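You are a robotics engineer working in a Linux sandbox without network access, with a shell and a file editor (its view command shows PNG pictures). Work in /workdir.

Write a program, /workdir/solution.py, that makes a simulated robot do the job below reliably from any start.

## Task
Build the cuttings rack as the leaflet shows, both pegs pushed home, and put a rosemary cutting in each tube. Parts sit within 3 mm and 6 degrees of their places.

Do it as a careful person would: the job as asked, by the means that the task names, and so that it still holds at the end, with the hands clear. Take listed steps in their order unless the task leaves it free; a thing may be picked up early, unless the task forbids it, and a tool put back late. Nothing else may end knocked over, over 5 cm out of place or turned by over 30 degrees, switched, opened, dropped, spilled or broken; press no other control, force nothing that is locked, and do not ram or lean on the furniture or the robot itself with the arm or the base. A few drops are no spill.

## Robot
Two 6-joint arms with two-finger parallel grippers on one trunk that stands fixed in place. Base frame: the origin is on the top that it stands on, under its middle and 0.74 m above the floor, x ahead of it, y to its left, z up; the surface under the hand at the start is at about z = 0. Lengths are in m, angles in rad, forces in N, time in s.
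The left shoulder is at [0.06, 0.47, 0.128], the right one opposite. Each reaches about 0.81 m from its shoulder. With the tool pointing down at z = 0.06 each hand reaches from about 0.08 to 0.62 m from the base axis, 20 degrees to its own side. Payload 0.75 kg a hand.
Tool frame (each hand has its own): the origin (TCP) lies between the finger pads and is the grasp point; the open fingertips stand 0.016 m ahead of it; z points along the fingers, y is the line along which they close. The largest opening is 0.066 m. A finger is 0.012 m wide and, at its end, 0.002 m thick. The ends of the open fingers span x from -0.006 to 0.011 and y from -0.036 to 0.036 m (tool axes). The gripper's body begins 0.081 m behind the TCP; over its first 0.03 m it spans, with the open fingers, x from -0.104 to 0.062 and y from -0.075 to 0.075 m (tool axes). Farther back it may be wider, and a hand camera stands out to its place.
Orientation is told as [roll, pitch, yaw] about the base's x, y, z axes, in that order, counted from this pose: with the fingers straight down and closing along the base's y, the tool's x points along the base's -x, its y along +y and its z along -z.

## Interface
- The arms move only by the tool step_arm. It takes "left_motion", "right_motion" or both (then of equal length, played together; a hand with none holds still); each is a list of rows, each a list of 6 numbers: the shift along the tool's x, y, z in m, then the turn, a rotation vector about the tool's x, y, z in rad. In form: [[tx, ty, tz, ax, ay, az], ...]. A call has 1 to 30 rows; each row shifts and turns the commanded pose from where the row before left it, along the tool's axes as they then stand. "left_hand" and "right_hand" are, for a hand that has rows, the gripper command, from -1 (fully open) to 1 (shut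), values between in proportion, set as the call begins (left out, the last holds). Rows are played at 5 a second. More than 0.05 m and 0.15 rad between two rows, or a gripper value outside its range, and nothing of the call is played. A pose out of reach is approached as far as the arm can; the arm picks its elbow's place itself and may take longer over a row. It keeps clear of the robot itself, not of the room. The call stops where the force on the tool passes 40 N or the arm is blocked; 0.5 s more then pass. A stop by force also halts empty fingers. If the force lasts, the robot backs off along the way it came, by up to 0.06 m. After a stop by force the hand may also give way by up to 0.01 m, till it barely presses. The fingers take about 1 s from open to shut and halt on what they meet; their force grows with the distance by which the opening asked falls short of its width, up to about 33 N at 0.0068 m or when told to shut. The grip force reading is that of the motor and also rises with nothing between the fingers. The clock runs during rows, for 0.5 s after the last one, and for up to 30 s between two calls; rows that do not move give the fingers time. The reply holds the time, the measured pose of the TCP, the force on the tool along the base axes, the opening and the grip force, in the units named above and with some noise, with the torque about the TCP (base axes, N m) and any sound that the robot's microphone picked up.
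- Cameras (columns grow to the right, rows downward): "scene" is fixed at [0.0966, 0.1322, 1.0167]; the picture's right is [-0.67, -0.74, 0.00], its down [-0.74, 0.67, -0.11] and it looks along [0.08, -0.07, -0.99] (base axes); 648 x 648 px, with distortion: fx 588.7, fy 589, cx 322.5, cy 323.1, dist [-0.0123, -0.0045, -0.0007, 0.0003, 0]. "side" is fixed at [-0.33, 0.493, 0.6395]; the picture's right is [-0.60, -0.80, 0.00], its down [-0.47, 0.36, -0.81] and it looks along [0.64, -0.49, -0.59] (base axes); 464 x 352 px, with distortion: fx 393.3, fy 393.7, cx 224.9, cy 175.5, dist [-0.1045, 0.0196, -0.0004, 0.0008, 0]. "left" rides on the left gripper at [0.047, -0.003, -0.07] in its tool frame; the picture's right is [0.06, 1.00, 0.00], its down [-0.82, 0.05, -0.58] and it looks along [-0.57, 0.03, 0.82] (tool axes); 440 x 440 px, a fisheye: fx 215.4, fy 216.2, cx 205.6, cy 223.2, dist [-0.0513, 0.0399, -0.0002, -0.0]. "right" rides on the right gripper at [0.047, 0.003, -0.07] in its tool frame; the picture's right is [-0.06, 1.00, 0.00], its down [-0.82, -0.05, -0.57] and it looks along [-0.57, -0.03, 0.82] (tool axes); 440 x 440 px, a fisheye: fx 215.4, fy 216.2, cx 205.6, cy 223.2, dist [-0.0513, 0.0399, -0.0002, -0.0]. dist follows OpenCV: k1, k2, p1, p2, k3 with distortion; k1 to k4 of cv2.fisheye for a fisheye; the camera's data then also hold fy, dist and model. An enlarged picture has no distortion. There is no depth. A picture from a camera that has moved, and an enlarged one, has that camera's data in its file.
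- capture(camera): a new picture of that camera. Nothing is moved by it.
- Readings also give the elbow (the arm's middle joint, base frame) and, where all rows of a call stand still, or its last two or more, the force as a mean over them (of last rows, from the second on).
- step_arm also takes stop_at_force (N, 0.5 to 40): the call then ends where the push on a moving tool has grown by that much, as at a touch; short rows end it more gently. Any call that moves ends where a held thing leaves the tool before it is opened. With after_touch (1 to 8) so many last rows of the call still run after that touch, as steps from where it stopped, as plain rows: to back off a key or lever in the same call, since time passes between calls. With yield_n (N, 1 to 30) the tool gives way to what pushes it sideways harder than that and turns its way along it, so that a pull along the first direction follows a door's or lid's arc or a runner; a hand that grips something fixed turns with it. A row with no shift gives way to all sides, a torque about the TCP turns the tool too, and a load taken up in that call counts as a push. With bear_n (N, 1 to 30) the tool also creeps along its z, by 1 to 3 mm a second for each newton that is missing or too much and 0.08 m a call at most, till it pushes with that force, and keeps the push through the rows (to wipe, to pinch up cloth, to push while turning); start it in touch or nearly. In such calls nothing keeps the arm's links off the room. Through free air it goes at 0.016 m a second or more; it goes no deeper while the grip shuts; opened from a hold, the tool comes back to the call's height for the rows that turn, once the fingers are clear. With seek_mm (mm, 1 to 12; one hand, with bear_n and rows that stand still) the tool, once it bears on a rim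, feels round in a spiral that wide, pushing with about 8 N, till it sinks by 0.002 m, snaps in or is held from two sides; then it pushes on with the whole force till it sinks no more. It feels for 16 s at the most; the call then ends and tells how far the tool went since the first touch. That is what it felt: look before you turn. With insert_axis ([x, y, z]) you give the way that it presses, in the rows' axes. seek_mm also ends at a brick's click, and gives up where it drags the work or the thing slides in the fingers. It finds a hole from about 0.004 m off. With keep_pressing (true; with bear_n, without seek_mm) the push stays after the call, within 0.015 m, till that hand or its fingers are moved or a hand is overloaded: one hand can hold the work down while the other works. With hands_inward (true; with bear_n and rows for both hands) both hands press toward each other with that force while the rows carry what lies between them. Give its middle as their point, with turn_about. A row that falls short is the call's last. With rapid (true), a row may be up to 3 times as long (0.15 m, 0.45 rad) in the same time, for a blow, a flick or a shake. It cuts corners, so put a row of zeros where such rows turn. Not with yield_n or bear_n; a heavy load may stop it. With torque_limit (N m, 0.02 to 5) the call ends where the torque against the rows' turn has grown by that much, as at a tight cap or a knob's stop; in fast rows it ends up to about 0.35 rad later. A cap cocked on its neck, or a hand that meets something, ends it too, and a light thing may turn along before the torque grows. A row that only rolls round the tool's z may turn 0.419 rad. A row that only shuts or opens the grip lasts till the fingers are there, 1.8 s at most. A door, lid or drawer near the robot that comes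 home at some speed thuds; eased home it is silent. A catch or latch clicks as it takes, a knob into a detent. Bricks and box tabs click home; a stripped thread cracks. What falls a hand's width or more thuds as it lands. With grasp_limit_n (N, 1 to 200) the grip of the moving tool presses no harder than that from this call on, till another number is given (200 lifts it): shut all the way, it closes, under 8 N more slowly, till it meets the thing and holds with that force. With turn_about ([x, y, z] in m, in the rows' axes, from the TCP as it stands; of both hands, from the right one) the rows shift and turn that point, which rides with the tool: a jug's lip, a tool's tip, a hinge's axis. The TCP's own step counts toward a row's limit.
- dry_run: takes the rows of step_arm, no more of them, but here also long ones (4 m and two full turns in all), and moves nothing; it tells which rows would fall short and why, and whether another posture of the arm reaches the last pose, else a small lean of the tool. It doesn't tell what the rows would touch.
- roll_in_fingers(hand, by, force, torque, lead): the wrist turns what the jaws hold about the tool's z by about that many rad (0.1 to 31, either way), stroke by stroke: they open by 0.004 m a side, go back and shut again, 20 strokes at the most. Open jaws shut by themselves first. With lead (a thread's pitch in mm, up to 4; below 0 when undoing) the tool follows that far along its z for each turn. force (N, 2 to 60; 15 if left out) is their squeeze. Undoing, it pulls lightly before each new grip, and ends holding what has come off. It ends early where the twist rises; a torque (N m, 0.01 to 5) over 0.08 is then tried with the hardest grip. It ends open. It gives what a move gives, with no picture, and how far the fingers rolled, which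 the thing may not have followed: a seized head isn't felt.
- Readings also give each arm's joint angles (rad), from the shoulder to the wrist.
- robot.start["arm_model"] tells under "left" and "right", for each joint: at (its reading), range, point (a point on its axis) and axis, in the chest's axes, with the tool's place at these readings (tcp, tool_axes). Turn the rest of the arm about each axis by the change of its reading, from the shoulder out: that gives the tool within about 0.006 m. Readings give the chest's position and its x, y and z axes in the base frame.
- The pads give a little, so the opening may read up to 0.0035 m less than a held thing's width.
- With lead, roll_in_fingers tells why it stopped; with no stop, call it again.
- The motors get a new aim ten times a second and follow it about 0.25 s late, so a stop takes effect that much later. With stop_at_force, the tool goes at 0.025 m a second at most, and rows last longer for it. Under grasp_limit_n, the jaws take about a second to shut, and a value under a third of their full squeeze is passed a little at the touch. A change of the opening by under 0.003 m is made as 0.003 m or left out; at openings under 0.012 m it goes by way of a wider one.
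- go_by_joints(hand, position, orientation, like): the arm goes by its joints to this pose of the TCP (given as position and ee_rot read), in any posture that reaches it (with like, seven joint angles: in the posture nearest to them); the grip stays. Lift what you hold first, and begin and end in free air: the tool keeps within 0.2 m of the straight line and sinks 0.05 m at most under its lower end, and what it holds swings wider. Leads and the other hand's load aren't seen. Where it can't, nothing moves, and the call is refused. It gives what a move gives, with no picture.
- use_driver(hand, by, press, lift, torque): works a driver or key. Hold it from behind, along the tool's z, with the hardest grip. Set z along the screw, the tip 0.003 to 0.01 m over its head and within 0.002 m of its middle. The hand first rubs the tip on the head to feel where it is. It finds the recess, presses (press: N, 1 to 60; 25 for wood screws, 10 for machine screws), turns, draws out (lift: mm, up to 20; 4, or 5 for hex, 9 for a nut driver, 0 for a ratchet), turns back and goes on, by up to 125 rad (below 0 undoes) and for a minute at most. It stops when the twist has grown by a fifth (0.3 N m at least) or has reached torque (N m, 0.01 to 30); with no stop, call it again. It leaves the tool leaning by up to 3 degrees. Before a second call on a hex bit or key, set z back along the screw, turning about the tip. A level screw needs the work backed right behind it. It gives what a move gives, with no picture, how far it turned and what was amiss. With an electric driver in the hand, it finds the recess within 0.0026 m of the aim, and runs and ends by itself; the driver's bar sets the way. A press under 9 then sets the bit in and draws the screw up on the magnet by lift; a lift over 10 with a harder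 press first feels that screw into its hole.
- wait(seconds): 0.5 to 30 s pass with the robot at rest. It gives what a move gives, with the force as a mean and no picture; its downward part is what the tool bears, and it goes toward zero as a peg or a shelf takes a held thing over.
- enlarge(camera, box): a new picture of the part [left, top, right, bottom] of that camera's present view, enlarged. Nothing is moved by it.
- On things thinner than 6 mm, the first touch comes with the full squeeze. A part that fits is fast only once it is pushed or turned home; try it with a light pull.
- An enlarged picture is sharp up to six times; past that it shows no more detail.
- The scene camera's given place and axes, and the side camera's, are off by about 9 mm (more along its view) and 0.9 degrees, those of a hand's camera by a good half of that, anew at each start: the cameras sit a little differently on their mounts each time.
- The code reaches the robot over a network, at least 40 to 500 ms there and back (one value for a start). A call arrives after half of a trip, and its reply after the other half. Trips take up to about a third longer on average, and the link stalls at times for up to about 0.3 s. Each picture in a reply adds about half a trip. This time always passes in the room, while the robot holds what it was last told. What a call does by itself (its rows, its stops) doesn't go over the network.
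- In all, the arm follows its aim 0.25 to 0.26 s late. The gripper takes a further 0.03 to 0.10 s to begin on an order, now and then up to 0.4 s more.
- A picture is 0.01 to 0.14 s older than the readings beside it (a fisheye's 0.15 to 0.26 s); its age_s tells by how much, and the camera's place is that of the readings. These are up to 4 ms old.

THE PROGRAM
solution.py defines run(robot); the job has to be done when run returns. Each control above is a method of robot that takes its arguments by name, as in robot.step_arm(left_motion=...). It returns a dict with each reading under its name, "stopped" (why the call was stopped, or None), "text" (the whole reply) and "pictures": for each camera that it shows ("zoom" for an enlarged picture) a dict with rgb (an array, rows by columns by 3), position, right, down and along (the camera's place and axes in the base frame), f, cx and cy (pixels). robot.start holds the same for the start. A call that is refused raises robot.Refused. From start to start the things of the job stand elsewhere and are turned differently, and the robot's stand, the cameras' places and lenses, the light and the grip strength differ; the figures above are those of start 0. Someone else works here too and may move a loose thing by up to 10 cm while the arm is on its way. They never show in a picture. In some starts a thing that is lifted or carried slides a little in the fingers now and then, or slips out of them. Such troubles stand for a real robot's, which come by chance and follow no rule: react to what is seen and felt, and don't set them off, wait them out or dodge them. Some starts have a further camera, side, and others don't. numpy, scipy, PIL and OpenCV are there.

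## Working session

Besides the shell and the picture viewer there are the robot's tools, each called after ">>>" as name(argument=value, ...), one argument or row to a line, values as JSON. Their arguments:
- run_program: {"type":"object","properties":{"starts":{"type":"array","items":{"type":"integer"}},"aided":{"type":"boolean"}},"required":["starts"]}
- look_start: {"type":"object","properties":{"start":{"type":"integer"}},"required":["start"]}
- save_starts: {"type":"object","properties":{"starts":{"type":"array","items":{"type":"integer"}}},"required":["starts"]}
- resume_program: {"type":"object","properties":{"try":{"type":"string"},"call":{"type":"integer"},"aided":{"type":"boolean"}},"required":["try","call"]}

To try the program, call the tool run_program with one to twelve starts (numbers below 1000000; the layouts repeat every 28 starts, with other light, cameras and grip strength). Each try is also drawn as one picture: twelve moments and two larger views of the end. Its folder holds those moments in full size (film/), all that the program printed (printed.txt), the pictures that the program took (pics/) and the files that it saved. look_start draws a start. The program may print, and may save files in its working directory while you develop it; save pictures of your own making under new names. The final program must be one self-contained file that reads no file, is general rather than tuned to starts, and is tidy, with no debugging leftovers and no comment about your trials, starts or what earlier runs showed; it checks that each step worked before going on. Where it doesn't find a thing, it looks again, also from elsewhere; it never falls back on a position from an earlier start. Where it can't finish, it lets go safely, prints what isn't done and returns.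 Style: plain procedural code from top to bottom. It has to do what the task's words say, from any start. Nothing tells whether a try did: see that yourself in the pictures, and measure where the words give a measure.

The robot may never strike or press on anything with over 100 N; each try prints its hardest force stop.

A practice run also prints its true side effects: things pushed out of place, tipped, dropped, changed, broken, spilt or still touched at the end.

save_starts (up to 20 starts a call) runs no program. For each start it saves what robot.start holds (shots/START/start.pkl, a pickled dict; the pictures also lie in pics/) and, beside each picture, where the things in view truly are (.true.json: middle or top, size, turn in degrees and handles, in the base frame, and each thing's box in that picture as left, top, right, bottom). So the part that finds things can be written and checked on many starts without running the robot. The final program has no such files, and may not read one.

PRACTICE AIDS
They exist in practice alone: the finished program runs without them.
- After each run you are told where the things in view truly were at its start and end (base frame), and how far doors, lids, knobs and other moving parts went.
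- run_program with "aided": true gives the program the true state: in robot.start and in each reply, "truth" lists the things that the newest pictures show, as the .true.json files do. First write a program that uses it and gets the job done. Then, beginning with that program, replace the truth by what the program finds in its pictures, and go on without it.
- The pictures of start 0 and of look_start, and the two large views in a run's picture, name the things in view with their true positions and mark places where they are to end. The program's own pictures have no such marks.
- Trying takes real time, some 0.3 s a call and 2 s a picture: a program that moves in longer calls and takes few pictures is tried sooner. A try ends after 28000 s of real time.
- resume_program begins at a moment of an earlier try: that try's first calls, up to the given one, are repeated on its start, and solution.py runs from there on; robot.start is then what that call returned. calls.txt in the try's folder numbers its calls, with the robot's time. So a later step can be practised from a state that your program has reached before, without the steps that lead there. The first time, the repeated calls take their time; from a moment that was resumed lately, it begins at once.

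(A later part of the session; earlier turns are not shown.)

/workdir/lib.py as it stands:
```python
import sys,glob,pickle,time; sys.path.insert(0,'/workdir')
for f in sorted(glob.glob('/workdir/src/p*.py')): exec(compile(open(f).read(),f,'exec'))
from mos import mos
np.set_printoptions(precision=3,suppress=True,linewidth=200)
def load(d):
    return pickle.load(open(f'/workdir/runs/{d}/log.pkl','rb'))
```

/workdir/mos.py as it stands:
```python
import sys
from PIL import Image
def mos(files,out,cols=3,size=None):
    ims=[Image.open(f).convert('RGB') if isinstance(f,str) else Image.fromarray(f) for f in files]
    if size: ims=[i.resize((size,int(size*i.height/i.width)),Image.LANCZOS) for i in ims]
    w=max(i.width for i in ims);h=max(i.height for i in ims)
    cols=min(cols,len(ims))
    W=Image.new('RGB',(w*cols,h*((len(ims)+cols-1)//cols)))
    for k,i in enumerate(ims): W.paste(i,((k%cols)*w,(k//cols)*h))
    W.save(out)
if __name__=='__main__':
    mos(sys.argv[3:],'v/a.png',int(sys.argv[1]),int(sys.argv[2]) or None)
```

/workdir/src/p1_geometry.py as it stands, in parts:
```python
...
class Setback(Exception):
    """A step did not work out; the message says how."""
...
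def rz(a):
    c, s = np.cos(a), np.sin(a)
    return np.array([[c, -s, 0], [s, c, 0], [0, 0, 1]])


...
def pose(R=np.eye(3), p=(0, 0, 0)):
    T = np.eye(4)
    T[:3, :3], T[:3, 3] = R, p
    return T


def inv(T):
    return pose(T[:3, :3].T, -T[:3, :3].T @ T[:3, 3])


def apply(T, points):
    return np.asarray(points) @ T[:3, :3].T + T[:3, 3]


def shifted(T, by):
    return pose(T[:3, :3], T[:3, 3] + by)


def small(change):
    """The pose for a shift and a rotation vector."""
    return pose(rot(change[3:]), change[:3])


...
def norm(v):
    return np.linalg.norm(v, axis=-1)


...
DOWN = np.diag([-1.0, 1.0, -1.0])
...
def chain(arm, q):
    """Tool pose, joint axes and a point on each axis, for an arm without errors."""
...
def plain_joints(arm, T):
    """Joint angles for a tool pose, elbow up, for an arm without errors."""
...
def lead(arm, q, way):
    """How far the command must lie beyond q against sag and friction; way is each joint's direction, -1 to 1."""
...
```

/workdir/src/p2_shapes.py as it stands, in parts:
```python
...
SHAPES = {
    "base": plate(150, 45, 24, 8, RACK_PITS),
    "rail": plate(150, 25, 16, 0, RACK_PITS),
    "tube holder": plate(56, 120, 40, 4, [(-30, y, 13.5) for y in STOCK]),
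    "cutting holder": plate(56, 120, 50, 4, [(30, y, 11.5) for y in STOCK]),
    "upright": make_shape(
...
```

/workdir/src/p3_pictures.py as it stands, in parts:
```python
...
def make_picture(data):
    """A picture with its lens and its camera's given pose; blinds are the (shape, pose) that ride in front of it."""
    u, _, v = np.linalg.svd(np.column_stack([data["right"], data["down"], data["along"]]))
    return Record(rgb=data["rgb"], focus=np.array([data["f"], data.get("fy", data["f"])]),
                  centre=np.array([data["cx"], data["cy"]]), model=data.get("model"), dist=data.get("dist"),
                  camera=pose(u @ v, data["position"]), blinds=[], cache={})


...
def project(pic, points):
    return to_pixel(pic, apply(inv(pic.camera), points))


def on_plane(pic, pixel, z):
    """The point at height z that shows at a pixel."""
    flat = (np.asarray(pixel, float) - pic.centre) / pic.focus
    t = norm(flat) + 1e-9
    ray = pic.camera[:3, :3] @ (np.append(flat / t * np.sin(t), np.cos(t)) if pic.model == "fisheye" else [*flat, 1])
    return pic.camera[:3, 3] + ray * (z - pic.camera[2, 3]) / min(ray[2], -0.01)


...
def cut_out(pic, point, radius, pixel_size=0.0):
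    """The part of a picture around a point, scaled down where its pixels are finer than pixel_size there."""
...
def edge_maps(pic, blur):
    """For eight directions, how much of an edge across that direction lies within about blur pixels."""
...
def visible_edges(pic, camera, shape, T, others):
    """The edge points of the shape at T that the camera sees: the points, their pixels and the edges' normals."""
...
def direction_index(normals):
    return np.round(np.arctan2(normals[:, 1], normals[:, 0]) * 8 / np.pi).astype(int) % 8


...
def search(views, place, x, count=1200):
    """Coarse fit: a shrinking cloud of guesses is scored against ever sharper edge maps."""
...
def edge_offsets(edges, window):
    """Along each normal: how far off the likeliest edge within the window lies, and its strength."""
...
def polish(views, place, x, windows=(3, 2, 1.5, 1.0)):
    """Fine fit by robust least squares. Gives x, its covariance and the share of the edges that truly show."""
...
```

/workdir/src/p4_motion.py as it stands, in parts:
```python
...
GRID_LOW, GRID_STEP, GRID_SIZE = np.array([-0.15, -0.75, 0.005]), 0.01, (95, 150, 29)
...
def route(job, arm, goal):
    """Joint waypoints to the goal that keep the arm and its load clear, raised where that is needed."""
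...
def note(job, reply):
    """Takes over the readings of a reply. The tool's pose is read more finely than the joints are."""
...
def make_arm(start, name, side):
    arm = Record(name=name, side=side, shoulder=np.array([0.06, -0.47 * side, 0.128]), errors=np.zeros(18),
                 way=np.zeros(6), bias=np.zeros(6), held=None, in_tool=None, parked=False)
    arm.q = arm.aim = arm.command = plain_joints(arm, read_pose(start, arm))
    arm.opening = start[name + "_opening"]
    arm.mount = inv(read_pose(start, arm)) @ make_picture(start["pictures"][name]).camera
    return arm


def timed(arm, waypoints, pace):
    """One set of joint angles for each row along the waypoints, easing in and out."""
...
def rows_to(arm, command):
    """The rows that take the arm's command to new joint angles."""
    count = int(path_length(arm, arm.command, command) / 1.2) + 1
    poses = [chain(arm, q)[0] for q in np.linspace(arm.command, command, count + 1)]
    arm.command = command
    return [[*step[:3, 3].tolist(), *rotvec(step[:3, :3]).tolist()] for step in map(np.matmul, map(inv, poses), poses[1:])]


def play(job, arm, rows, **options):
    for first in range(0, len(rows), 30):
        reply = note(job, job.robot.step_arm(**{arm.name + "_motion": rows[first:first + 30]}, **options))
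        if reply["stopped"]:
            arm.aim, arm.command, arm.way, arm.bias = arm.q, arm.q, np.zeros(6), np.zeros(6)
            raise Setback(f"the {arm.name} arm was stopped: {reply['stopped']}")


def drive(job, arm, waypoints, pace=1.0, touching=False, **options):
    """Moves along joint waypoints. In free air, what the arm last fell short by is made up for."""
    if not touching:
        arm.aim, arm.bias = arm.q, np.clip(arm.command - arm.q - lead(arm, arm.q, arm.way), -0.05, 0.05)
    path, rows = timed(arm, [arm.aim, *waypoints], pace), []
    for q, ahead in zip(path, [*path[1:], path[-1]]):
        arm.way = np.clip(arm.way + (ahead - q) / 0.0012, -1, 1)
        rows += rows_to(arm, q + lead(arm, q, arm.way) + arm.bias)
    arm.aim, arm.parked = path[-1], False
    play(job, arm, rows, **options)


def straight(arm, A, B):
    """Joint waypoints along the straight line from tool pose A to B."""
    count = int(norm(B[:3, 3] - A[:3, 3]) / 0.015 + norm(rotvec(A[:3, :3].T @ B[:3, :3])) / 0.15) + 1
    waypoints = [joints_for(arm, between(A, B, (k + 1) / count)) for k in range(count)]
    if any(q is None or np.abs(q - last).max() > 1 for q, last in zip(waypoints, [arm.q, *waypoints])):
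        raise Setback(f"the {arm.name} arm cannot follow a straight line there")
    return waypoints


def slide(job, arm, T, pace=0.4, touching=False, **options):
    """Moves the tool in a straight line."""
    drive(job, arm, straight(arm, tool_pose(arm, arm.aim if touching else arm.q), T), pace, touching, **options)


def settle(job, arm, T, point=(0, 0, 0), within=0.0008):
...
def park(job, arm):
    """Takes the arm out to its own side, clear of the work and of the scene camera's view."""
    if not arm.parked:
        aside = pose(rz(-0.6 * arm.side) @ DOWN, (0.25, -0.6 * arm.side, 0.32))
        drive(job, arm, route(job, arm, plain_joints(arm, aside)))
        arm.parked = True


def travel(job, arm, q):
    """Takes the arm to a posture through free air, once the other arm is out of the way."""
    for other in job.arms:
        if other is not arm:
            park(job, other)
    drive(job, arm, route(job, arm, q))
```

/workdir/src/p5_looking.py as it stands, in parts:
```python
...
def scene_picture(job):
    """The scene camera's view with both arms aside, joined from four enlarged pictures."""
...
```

```bash
cd /workdir; python3 - <<'E'
p='src/p4_motion.py'; s=open(p).read()
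a=s.index('def play('); b=s.index('def straight(')
s=s[:a]+'''def play(job, arm, rows, **options):
    for first in range(0, len(rows), 30):
        reply = note(job, job.robot.step_arm(**{arm.name + "_motion": rows[first:first + 30]}, **options))
        if reply["stopped"]:
            arm.aim, arm.command, arm.way, arm.anchored = arm.q, arm.q, np.zeros(6), False
            raise Setback(f"the {arm.name} arm was stopped: {reply['stopped']}")


def anchor(job, arm):
    """Sets the command by an absolute pose, as rows only tell changes."""
    command = arm.q + lead(arm, arm.q, 0)
    T = chain(arm, command)[0]
    try:
        note(job, job.robot.go_by_joints(hand=arm.name, position=T[:3, 3].tolist(),
                                         orientation=Rotation.from_matrix(T[:3, :3] @ DOWN).as_euler("xyz").tolist()))
        arm.command, arm.way, arm.bias, arm.anchored = command, np.zeros(6), np.zeros(6), True
    except job.robot.Refused:
        pass


def drive(job, arm, waypoints, pace=1.0, touching=False, **options):
    """Moves along joint waypoints. In free air, what the joints fall short by is made up for in the next move."""
    path, rows = timed(arm, [arm.aim if touching else arm.q, *waypoints], pace), []
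    moving = np.abs(path - path[0]).max(0) > 0.002
    for q, ahead in zip(path, [*path[1:], path[-1]]):
        arm.way = moving * np.clip(arm.way + (ahead - q) / 0.001, -1, 1)
        rows += rows_to(arm, q + lead(arm, q, arm.way) + arm.bias)
    arm.aim, arm.parked = path[-1], False
    play(job, arm, rows + [[0.0] * 6], **options)
    if not touching:
        arm.bias = np.clip(arm.bias + 0.6 * np.abs(arm.way) * (arm.aim - arm.q), -0.04, 0.04)


'''+s[b:]
s=s.replace("held=None, in_tool=None, parked=False)","held=None, in_tool=None, parked=False, anchored=False)")
s=s.replace("""        drive(job, arm, route(job, arm, plain_joints(arm, aside)))
        arm.parked = True""","""        drive(job, arm, route(job, arm, plain_joints(arm, aside)))
        if not arm.anchored:
            anchor(job, arm)
        arm.parked = True""")
s=s.replace("""            park(job, other)
    drive(job, arm, route(job, arm, q))""","""            park(job, other)
    if not arm.anchored:
        anchor(job, arm)
    drive(job, arm, route(job, arm, q))""")
open(p,'w').write(s)
E
cat > src/p6_finding.py <<'E'
# ---------------------------------------------------------------- finding things

def middle_of(shape, T):
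    return apply(T, (shape.low + shape.high) / 2)


def size_of(shape):
    return norm(shape.high - shape.low) / 2


def views_of(pics, things, others, margin=0.02):
    """A view for each picture and each thing (shape, pose), with whatever may hide that thing."""
    return [(cut_out(pic, middle_of(shape, T), size_of(shape) + margin), shape,
             [*others, *(other for other in things if other[1] is not T)]) for pic in pics for shape, T in things]


def fit_things(pics, things, others, spread, frame=None):
    """Fits things as one rigid body. spread is the doubt in shift and turn, along the axes of the frame."""
    frame = pose(p=middle_of(*things[0])) if frame is None else frame
    views = views_of(pics, things, others, 0.015 + 3 * max(spread[:3]))

    def change(x):
        return frame @ small(x * spread) @ inv(frame)

    def place(x):
        moved = change(x)
        return [(pic.camera, moved @ T) for pic in pics for _, T in things]

    fit = polish(views, place, search(views, place, np.zeros(6)))
    fit.change = change(fit.x)
    return fit


def doubt(across, height, tilt, turn):
    return np.array([across, across, height, tilt, tilt, turn])


def sweep(pic, shape, rest, spots, reach, count):
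    """The best matches of a shape that lies in the pose rest, turned any way, within reach of the spots."""
    size, matches = size_of(shape), []
    turns = np.arange(0, 2 * np.pi, 0.075 if size > 0.1 else 0.17)
    for spot in spots:
        near = cut_out(pic, spot, reach + size, 0.003 if size > 0.1 else 0.0012)
        half = int(reach * near.focus[0] / norm(spot - near.camera[:3, 3])) + 1
        maps = np.pad(edge_maps(near, 2), ((0, 0), (half, half), (half, half)))
        windows = np.lib.stride_tricks.sliding_window_view(maps, (2 * half + 1,) * 2, (1, 2))
        for turn in turns:
            T = pose(rz(turn), spot) @ rest
            points, pixels, normals = visible_edges(near, near.camera, shape, T, [])
            if len(points) > 0.15 * len(shape.points):
                every = slice(None, None, len(points) // 90 + 1)
                score = windows[direction_index(normals[every]), *(pixels[every, ::-1].T + 0.5).astype(int)].mean(0)
                row, column = np.unravel_index(score.argmax(), score.shape)
                middle = apply(T, points).mean(0)
                moved = on_plane(near, project(near, middle) + [column - half, row - half], middle[2])
                matches.append((score.max(), shifted(T, moved - middle)))
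    best = []
    for score, T in sorted(matches, key=lambda match: -match[0]):
        ends = apply(T, [shape.low, shape.high])
        if len(best) < count and all(norm(apply(other, [shape.low, shape.high]) - ends).max() > 0.3 * size for _, other in best):
            best.append((score, T))
    return best


def grid(low, high, step, z=0.0):
    """Spots that cover a rectangle."""
    xs, ys = (np.linspace(a, b, 2 * int(np.ceil((b - a) / step)) + 1)[1::2] for a, b in zip(low, high))
    return [np.array([x, y, z]) for x in xs for y in ys]


E
cat >> lib.py <<'E'
class Replay:
    def __init__(s,L): s.it=iter([e for e in L if e[0] in('enlarge','capture')])
    def enlarge(s,**k): return next(s.it)[2]
    capture=enlarge
def job_for(S,L):
    job=Record(robot=Replay(L),arms=[make_arm(S,'left',-1),make_arm(S,'right',1)],parts=[],clutter=np.ones(GRID_SIZE),lenses={k:make_picture(v) for k,v in S['pictures'].items()})
    for a in job.arms: a.parked=True
    return job
def draw(pic,things,others=(),scale=1,im=None):
    if im is None: im=cv2.resize(np.ascontiguousarray(pic.rgb),None,fx=scale,fy=scale,interpolation=cv2.INTER_CUBIC)
    for shape,T in things:
        P,U,N=visible_edges(pic,pic.camera,shape,T,[*others,*[t for t in things if t[1] is not T]])
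        if not len(P): continue
        off,st=edge_offsets(Record(pic=pic,pixels=U,normals=N),1.0)
        for u,o,s in zip(U,off,st):
            cv2.circle(im,tuple(int(round(((c+0.5)*scale-0.5)*16)) for c in u),10,(0,255,0) if abs(o)<1 and s>0.12 else (255,0,255),-1,cv2.LINE_AA,4)
    return im
def yaw(T): return np.degrees(np.arctan2(T[1,0],T[0,0]))
E
cat > c1.py <<'E'
from lib import *
ims=[]
for d in sys.argv[1:]:
    S,L=load(d); job=job_for(S,L); pic=scene_picture(job); things=[]
    for kind in ('base','rail','tube holder','cutting holder'):
        t=time.time(); B=sweep(pic,SHAPES[kind],np.eye(4),grid((0.03,-0.45),(0.51,0.55),0.17),0.085,4); t1=time.time()-t; R=[]
        for sc,T in B:
            f=fit_things([pic],[(SHAPES[kind],T)],[],doubt(0.004,0.01,0.002,0.03)); R.append((f.support,sc,f.change@T))
        print(kind,'%.1f %.1f'%(t1,time.time()-t),[(round(float(a),2),round(float(b),2),T[:3,3].round(3).tolist(),round(yaw(T))) for a,b,T in R])
        things.append((SHAPES[kind],max(R,key=lambda r:r[0])[2]))
    ims.append(draw(pic,things))
mos(ims,'v/a.png',2,900)
E
python3 c1.py 010_start0 010_start1
```

```text
base 4.7 5.8 [(0.84, 0.77, [0.187, 0.156, -0.005], 54), (0.84, 0.75, [0.187, 0.156, -0.005], -126), (0.64, 0.57, [0.381, 0.145, -0.014], 91), (0.64, 0.56, [0.381, 0.145, -0.014], -89)]
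rail 4.7 5.4 [(0.88, 0.74, [0.381, 0.145, -0.007], -89), (0.88, 0.73, [0.381, 0.145, -0.007], 91), (0.61, 0.59, [0.187, 0.156, 0.003], 54), (0.61, 0.57, [0.187, 0.156, 0.003], -126)]
tube holder 2.9 3.6 [(0.6, 0.72, [0.312, -0.123, -0.001], 90), (0.37, 0.57, [0.313, -0.185, -0.002], -90), (0.73, 0.57, [0.31, 0.368, -0.002], -90), (0.53, 0.52, [0.312, -0.123, -0.001], -90)]
cutting holder 2.8 3.7 [(0.86, 0.77, [0.312, -0.122, -0.011], -90), (0.6, 0.6, [0.312, -0.182, -0.011], 90), (0.47, 0.55, [0.309, 0.367, -0.011], 90), (0.59, 0.52, [0.312, -0.122, -0.01], 90)]
base 3.9 4.5 [(0.85, 0.77, [0.267, 0.048, -0.017], 99), (0.85, 0.76, [0.267, 0.048, -0.017], -81), (0.65, 0.56, [0.113, 0.066, -0.024], -81), (0.65, 0.56, [0.113, 0.066, -0.024], 99)]
rail 4.2 4.6 [(0.88, 0.71, [0.113, 0.066, -0.017], -81), (0.88, 0.71, [0.113, 0.066, -0.017], 99), (0.59, 0.56, [0.121, 0.014, -0.015], -81), (0.59, 0.56, [0.121, 0.014, -0.015], 99)]
tube holder 3.0 3.5 [(0.57, 0.8, [0.256, -0.194, 0.0], 90), (0.38, 0.56, [0.201, -0.194, -0.004], 90), (0.79, 0.56, [0.258, 0.295, -0.017], -90), (0.52, 0.55, [0.259, -0.195, -0.007], -90)]
cutting holder 3.0 3.6 [(0.88, 0.77, [0.259, -0.195, -0.017], -90), (0.49, 0.56, [0.257, 0.295, -0.025], 90), (0.6, 0.54, [0.198, -0.194, -0.014], -90), (0.57, 0.53, [0.259, -0.255, -0.017], 90)]
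```

View /workdir/v/a.png

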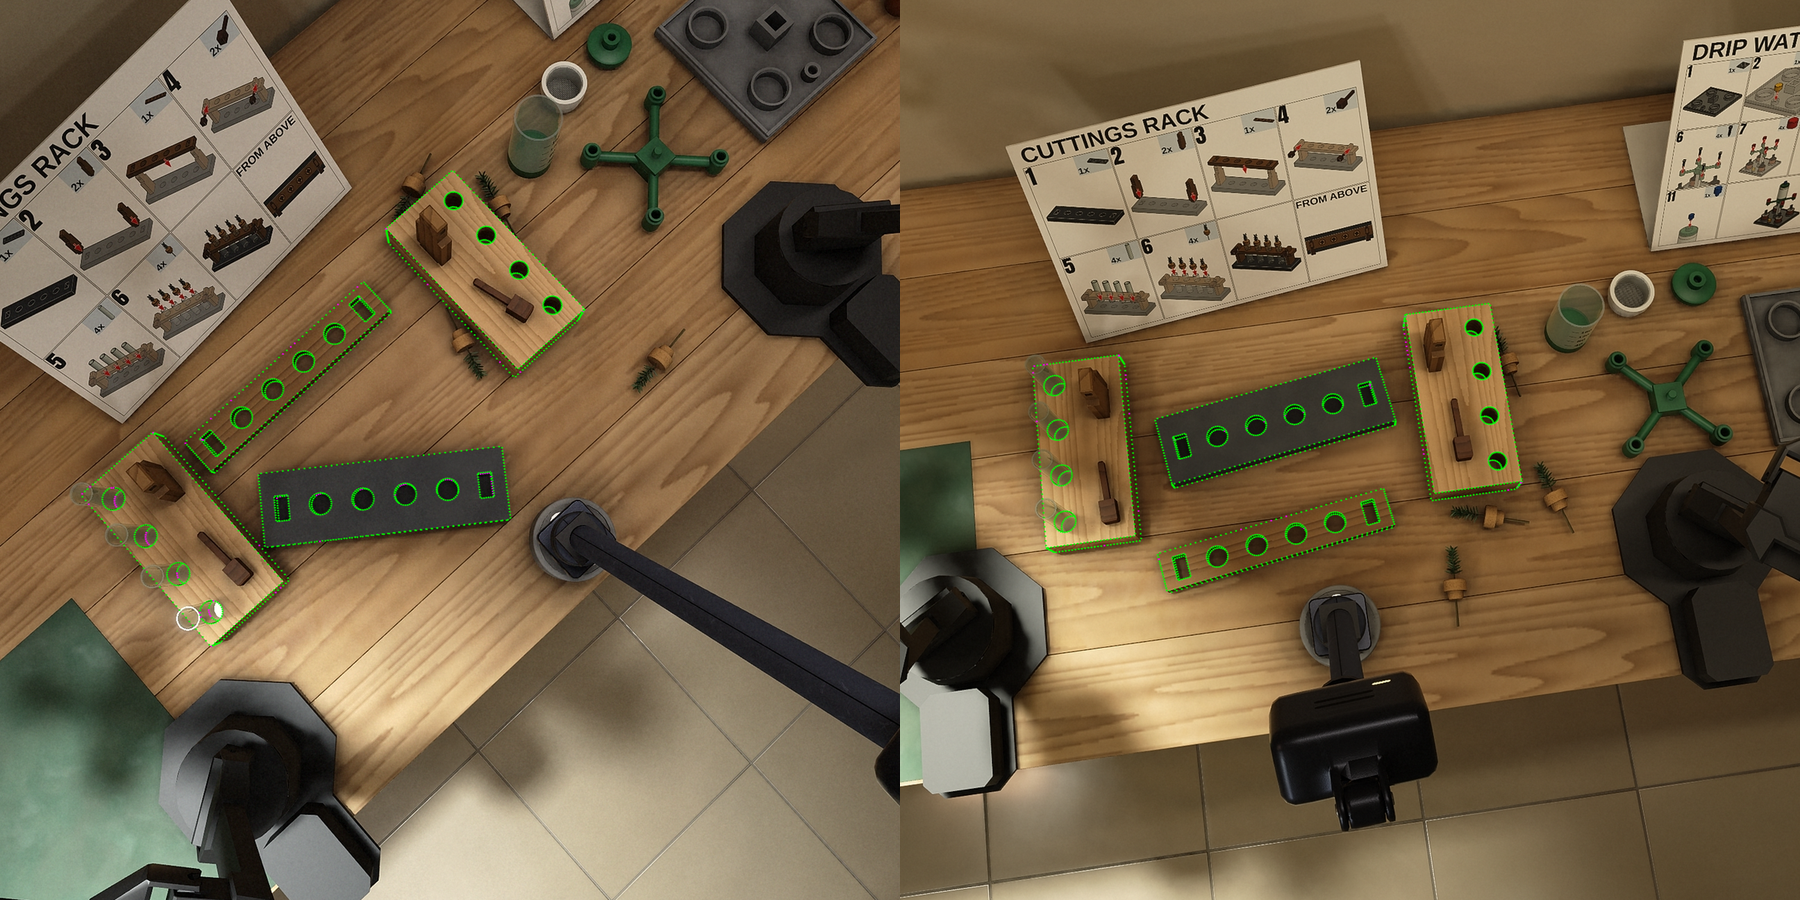

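```bash
cd /workdir; ls; ls src dev runs; wc -l src/*.py; cat src/p1_geometry.py
```

```text
a1.py
a2.py
a3.py
a4.py
a5.py
a6.py
a7.py
b1.py
b10.py
b11.py
b12.py
b2.py
b3.py
b4.py
b5.py
b6.py
b7.py
b8.py
b9.py
c1.py
cal13.pkl
dev
dims.py
fing.pkl
fr.pkl
lib.py
mos.py
pics
runs
shots
solution.py
src
start0
v
w13.pkl
dev:
cam.py
dbg.py
e2.py
e3.py
e4.py
e5.py
e6.py
e7.py
fit.py
kin.py
rec.py
shape.py
x.py

runs:
003_start4
004_start4
005_start4
006_start13
006_start4
006_start6
007_start13
008_start13
008_start14
008_start16
008_start20
008_start21
008_start25
009_start0
009_start1
010_start0
010_start1
011_start2
011_start3
012_start2

src:
p1_geometry.py
p2_shapes.py
p3_pictures.py
p4_motion.py
p5_looking.py
p6_finding.py
  148 src/p1_geometry.py
  145 src/p2_shapes.py
  176 src/p3_pictures.py
  191 src/p4_motion.py
   76 src/p5_looking.py
   70 src/p6_finding.py
  806 total
"""Builds the cuttings rack and plants it: uprights, rail, pegs, tubes, cuttings.

Parts are found by fitting their edges to the pictures. Each arm is first calibrated against the things on the
table. Every part is then looked at, gripped, measured in the fingers, set in and looked at again.
Poses are 4 x 4 matrices in the base frame. Every part goes into its place along its own -z.
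"""
from types import SimpleNamespace as Record

import cv2
import numpy as np
from scipy.ndimage import distance_transform_edt, map_coordinates
from scipy.spatial import ConvexHull
from scipy.spatial.transform import Rotation

MM = 0.001
UP = np.array([0.0, 0.0, 1.0])


class Setback(Exception):
    """A step did not work out; the message says how."""


# ---------------------------------------------------------------- poses

def rx(a):
    c, s = np.cos(a), np.sin(a)
    return np.array([[1, 0, 0], [0, c, -s], [0, s, c]])


def ry(a):
    c, s = np.cos(a), np.sin(a)
    return np.array([[c, 0, s], [0, 1, 0], [-s, 0, c]])


def rz(a):
    c, s = np.cos(a), np.sin(a)
    return np.array([[c, -s, 0], [s, c, 0], [0, 0, 1]])


def rot(vector):
    return cv2.Rodrigues(np.asarray(vector, float))[0]


def rotvec(R):
    return Rotation.from_matrix(R).as_rotvec()


def pose(R=np.eye(3), p=(0, 0, 0)):
    T = np.eye(4)
    T[:3, :3], T[:3, 3] = R, p
    return T


def inv(T):
    return pose(T[:3, :3].T, -T[:3, :3].T @ T[:3, 3])


def apply(T, points):
    return np.asarray(points) @ T[:3, :3].T + T[:3, 3]


def shifted(T, by):
    return pose(T[:3, :3], T[:3, 3] + by)


def small(change):
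    """The pose for a shift and a rotation vector."""
    return pose(rot(change[3:]), change[:3])


def between(A, B, share):
    turn = rot(share * rotvec(A[:3, :3].T @ B[:3, :3]))
    return pose(A[:3, :3] @ turn, A[:3, 3] + share * (B[:3, 3] - A[:3, 3]))


def norm(v):
    return np.linalg.norm(v, axis=-1)


def unit(v):
    return np.asarray(v) / norm(v)[..., None]


def angle(a, b):
    return np.arccos(np.clip(np.dot(a, b), -1, 1))


# ---------------------------------------------------------------- arm kinematics

DOWN = np.diag([-1.0, 1.0, -1.0])
UPPER_ARM, FOREARM, HAND, CRANK = np.hypot(0.3, 0.06), 0.3, 0.1997, np.arctan2(0.06, 0.3)
JOINT_LOW = np.array([-2.9, -1.7, 0.26, -2.9, 0.12, -2.92])
JOINT_HIGH = np.array([2.9, 1.12, 2.9, 2.9, 2.09, 2.92])
ARM_ERRORS = np.array([0.015, 0.015, 0.015, 0.03, 0.03, 0.04] + [0.008] * 3 + [0.015] * 3 + [0.002] * 3 + [0.006] * 3)


def chain(arm, q):
    """Tool pose, joint axes and a point on each axis, for an arm without errors."""
    s, turned = arm.side, rz(arm.side * q[0])
    elbow = arm.shoulder + turned @ ry(q[1] + CRANK)[:, 2] * UPPER_ARM
    fore = turned @ ry(q[1] + q[2])
    wrist = elbow + fore[:, 2] * FOREARM
    rolled = fore @ rz(s * q[3])
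    R = rolled @ ry(q[4]) @ rz(s * q[5])
    axes = np.array([s * UP, turned[:, 1], turned[:, 1], s * fore[:, 2], rolled[:, 1], s * R[:, 2]])
    return pose(R, wrist + R[:, 2] * HAND), axes, np.array([arm.shoulder, arm.shoulder, elbow, wrist, wrist, wrist])


def plain_joints(arm, T):
    """Joint angles for a tool pose, elbow up, for an arm without errors."""
    s, wrist = arm.side, T[:3, 3] - T[:3, 2] * HAND - arm.shoulder
    reach = norm(wrist)
    heading, lean = np.arctan2(wrist[1], wrist[0]), np.arctan2(np.hypot(*wrist[:2]), wrist[2])
    upper = lean - np.arccos(np.clip((UPPER_ARM ** 2 + reach ** 2 - FOREARM ** 2) / (2 * UPPER_ARM * reach), -1, 1))
    fore = lean + np.arccos(np.clip((FOREARM ** 2 + reach ** 2 - UPPER_ARM ** 2) / (2 * FOREARM * reach), -1, 1))
    M = (rz(heading) @ ry(fore)).T @ T[:3, :3]
    return np.array([s * heading, upper - CRANK, fore - upper + CRANK, s * np.arctan2(M[1, 2], M[0, 2]),
                     np.arccos(np.clip(M[2, 2], -1, 1)), s * np.arctan2(M[2, 1], -M[2, 0])])


def tool_pose(arm, q=None, errors=None):
    """Where the tool truly is; the errors are those of the joints, of the arm's stand and of its flange."""
    q, errors = arm.q if q is None else q, arm.errors if errors is None else errors
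    return small(errors[6:12]) @ chain(arm, q + errors[:6])[0] @ small(errors[12:])


def joints_for(arm, T):
    """The joint readings at which the tool truly is at T, or None out of reach."""
    q = plain_joints(arm, inv(small(arm.errors[6:12])) @ T @ inv(small(arm.errors[12:])))
    q_read = q - arm.errors[:6]
    return q_read if q[2] > JOINT_LOW[2] and (q_read > JOINT_LOW).all() and (q_read < JOINT_HIGH).all() else None


def strain(q):
    """How awkward a posture is: stretched, folded, wrist straight, wrist bent or twisted far."""
    over = np.maximum(0, [1.0 - q[2], q[2] - 2.3, 0.8 - q[4], q[4] - 1.8, abs(q[3]) - 1.0, abs(q[5]) - 2.0])
    return over ** 2 @ [4, 4, 4, 6, 0.5, 1.5] + 0.03 * (q[3] ** 2 + q[5] ** 2)


def lead(arm, q, way):
    """How far the command must lie beyond q against sag and friction; way is each joint's direction, -1 to 1."""
    T, axes, points = chain(arm, q)
    lever = (np.cross(T[:3, 3] - 0.13 * T[:3, 2] - points, -UP) * axes).sum(1)
    sag = np.array([0, 0.0053, 0.0185, 0, -0.001, 0]) - lever * [0, 0.0617, 0.0782, 0.12, 0.014, 0]
    friction = np.array([0.0029, 0.0056, -0.0027, 0.0034, 0.0048, 0.0034]) + np.abs(lever) * [0, 0.029, 0.032, 0, 0, 0]
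    return sag + way * np.maximum(friction, 0.002)
```

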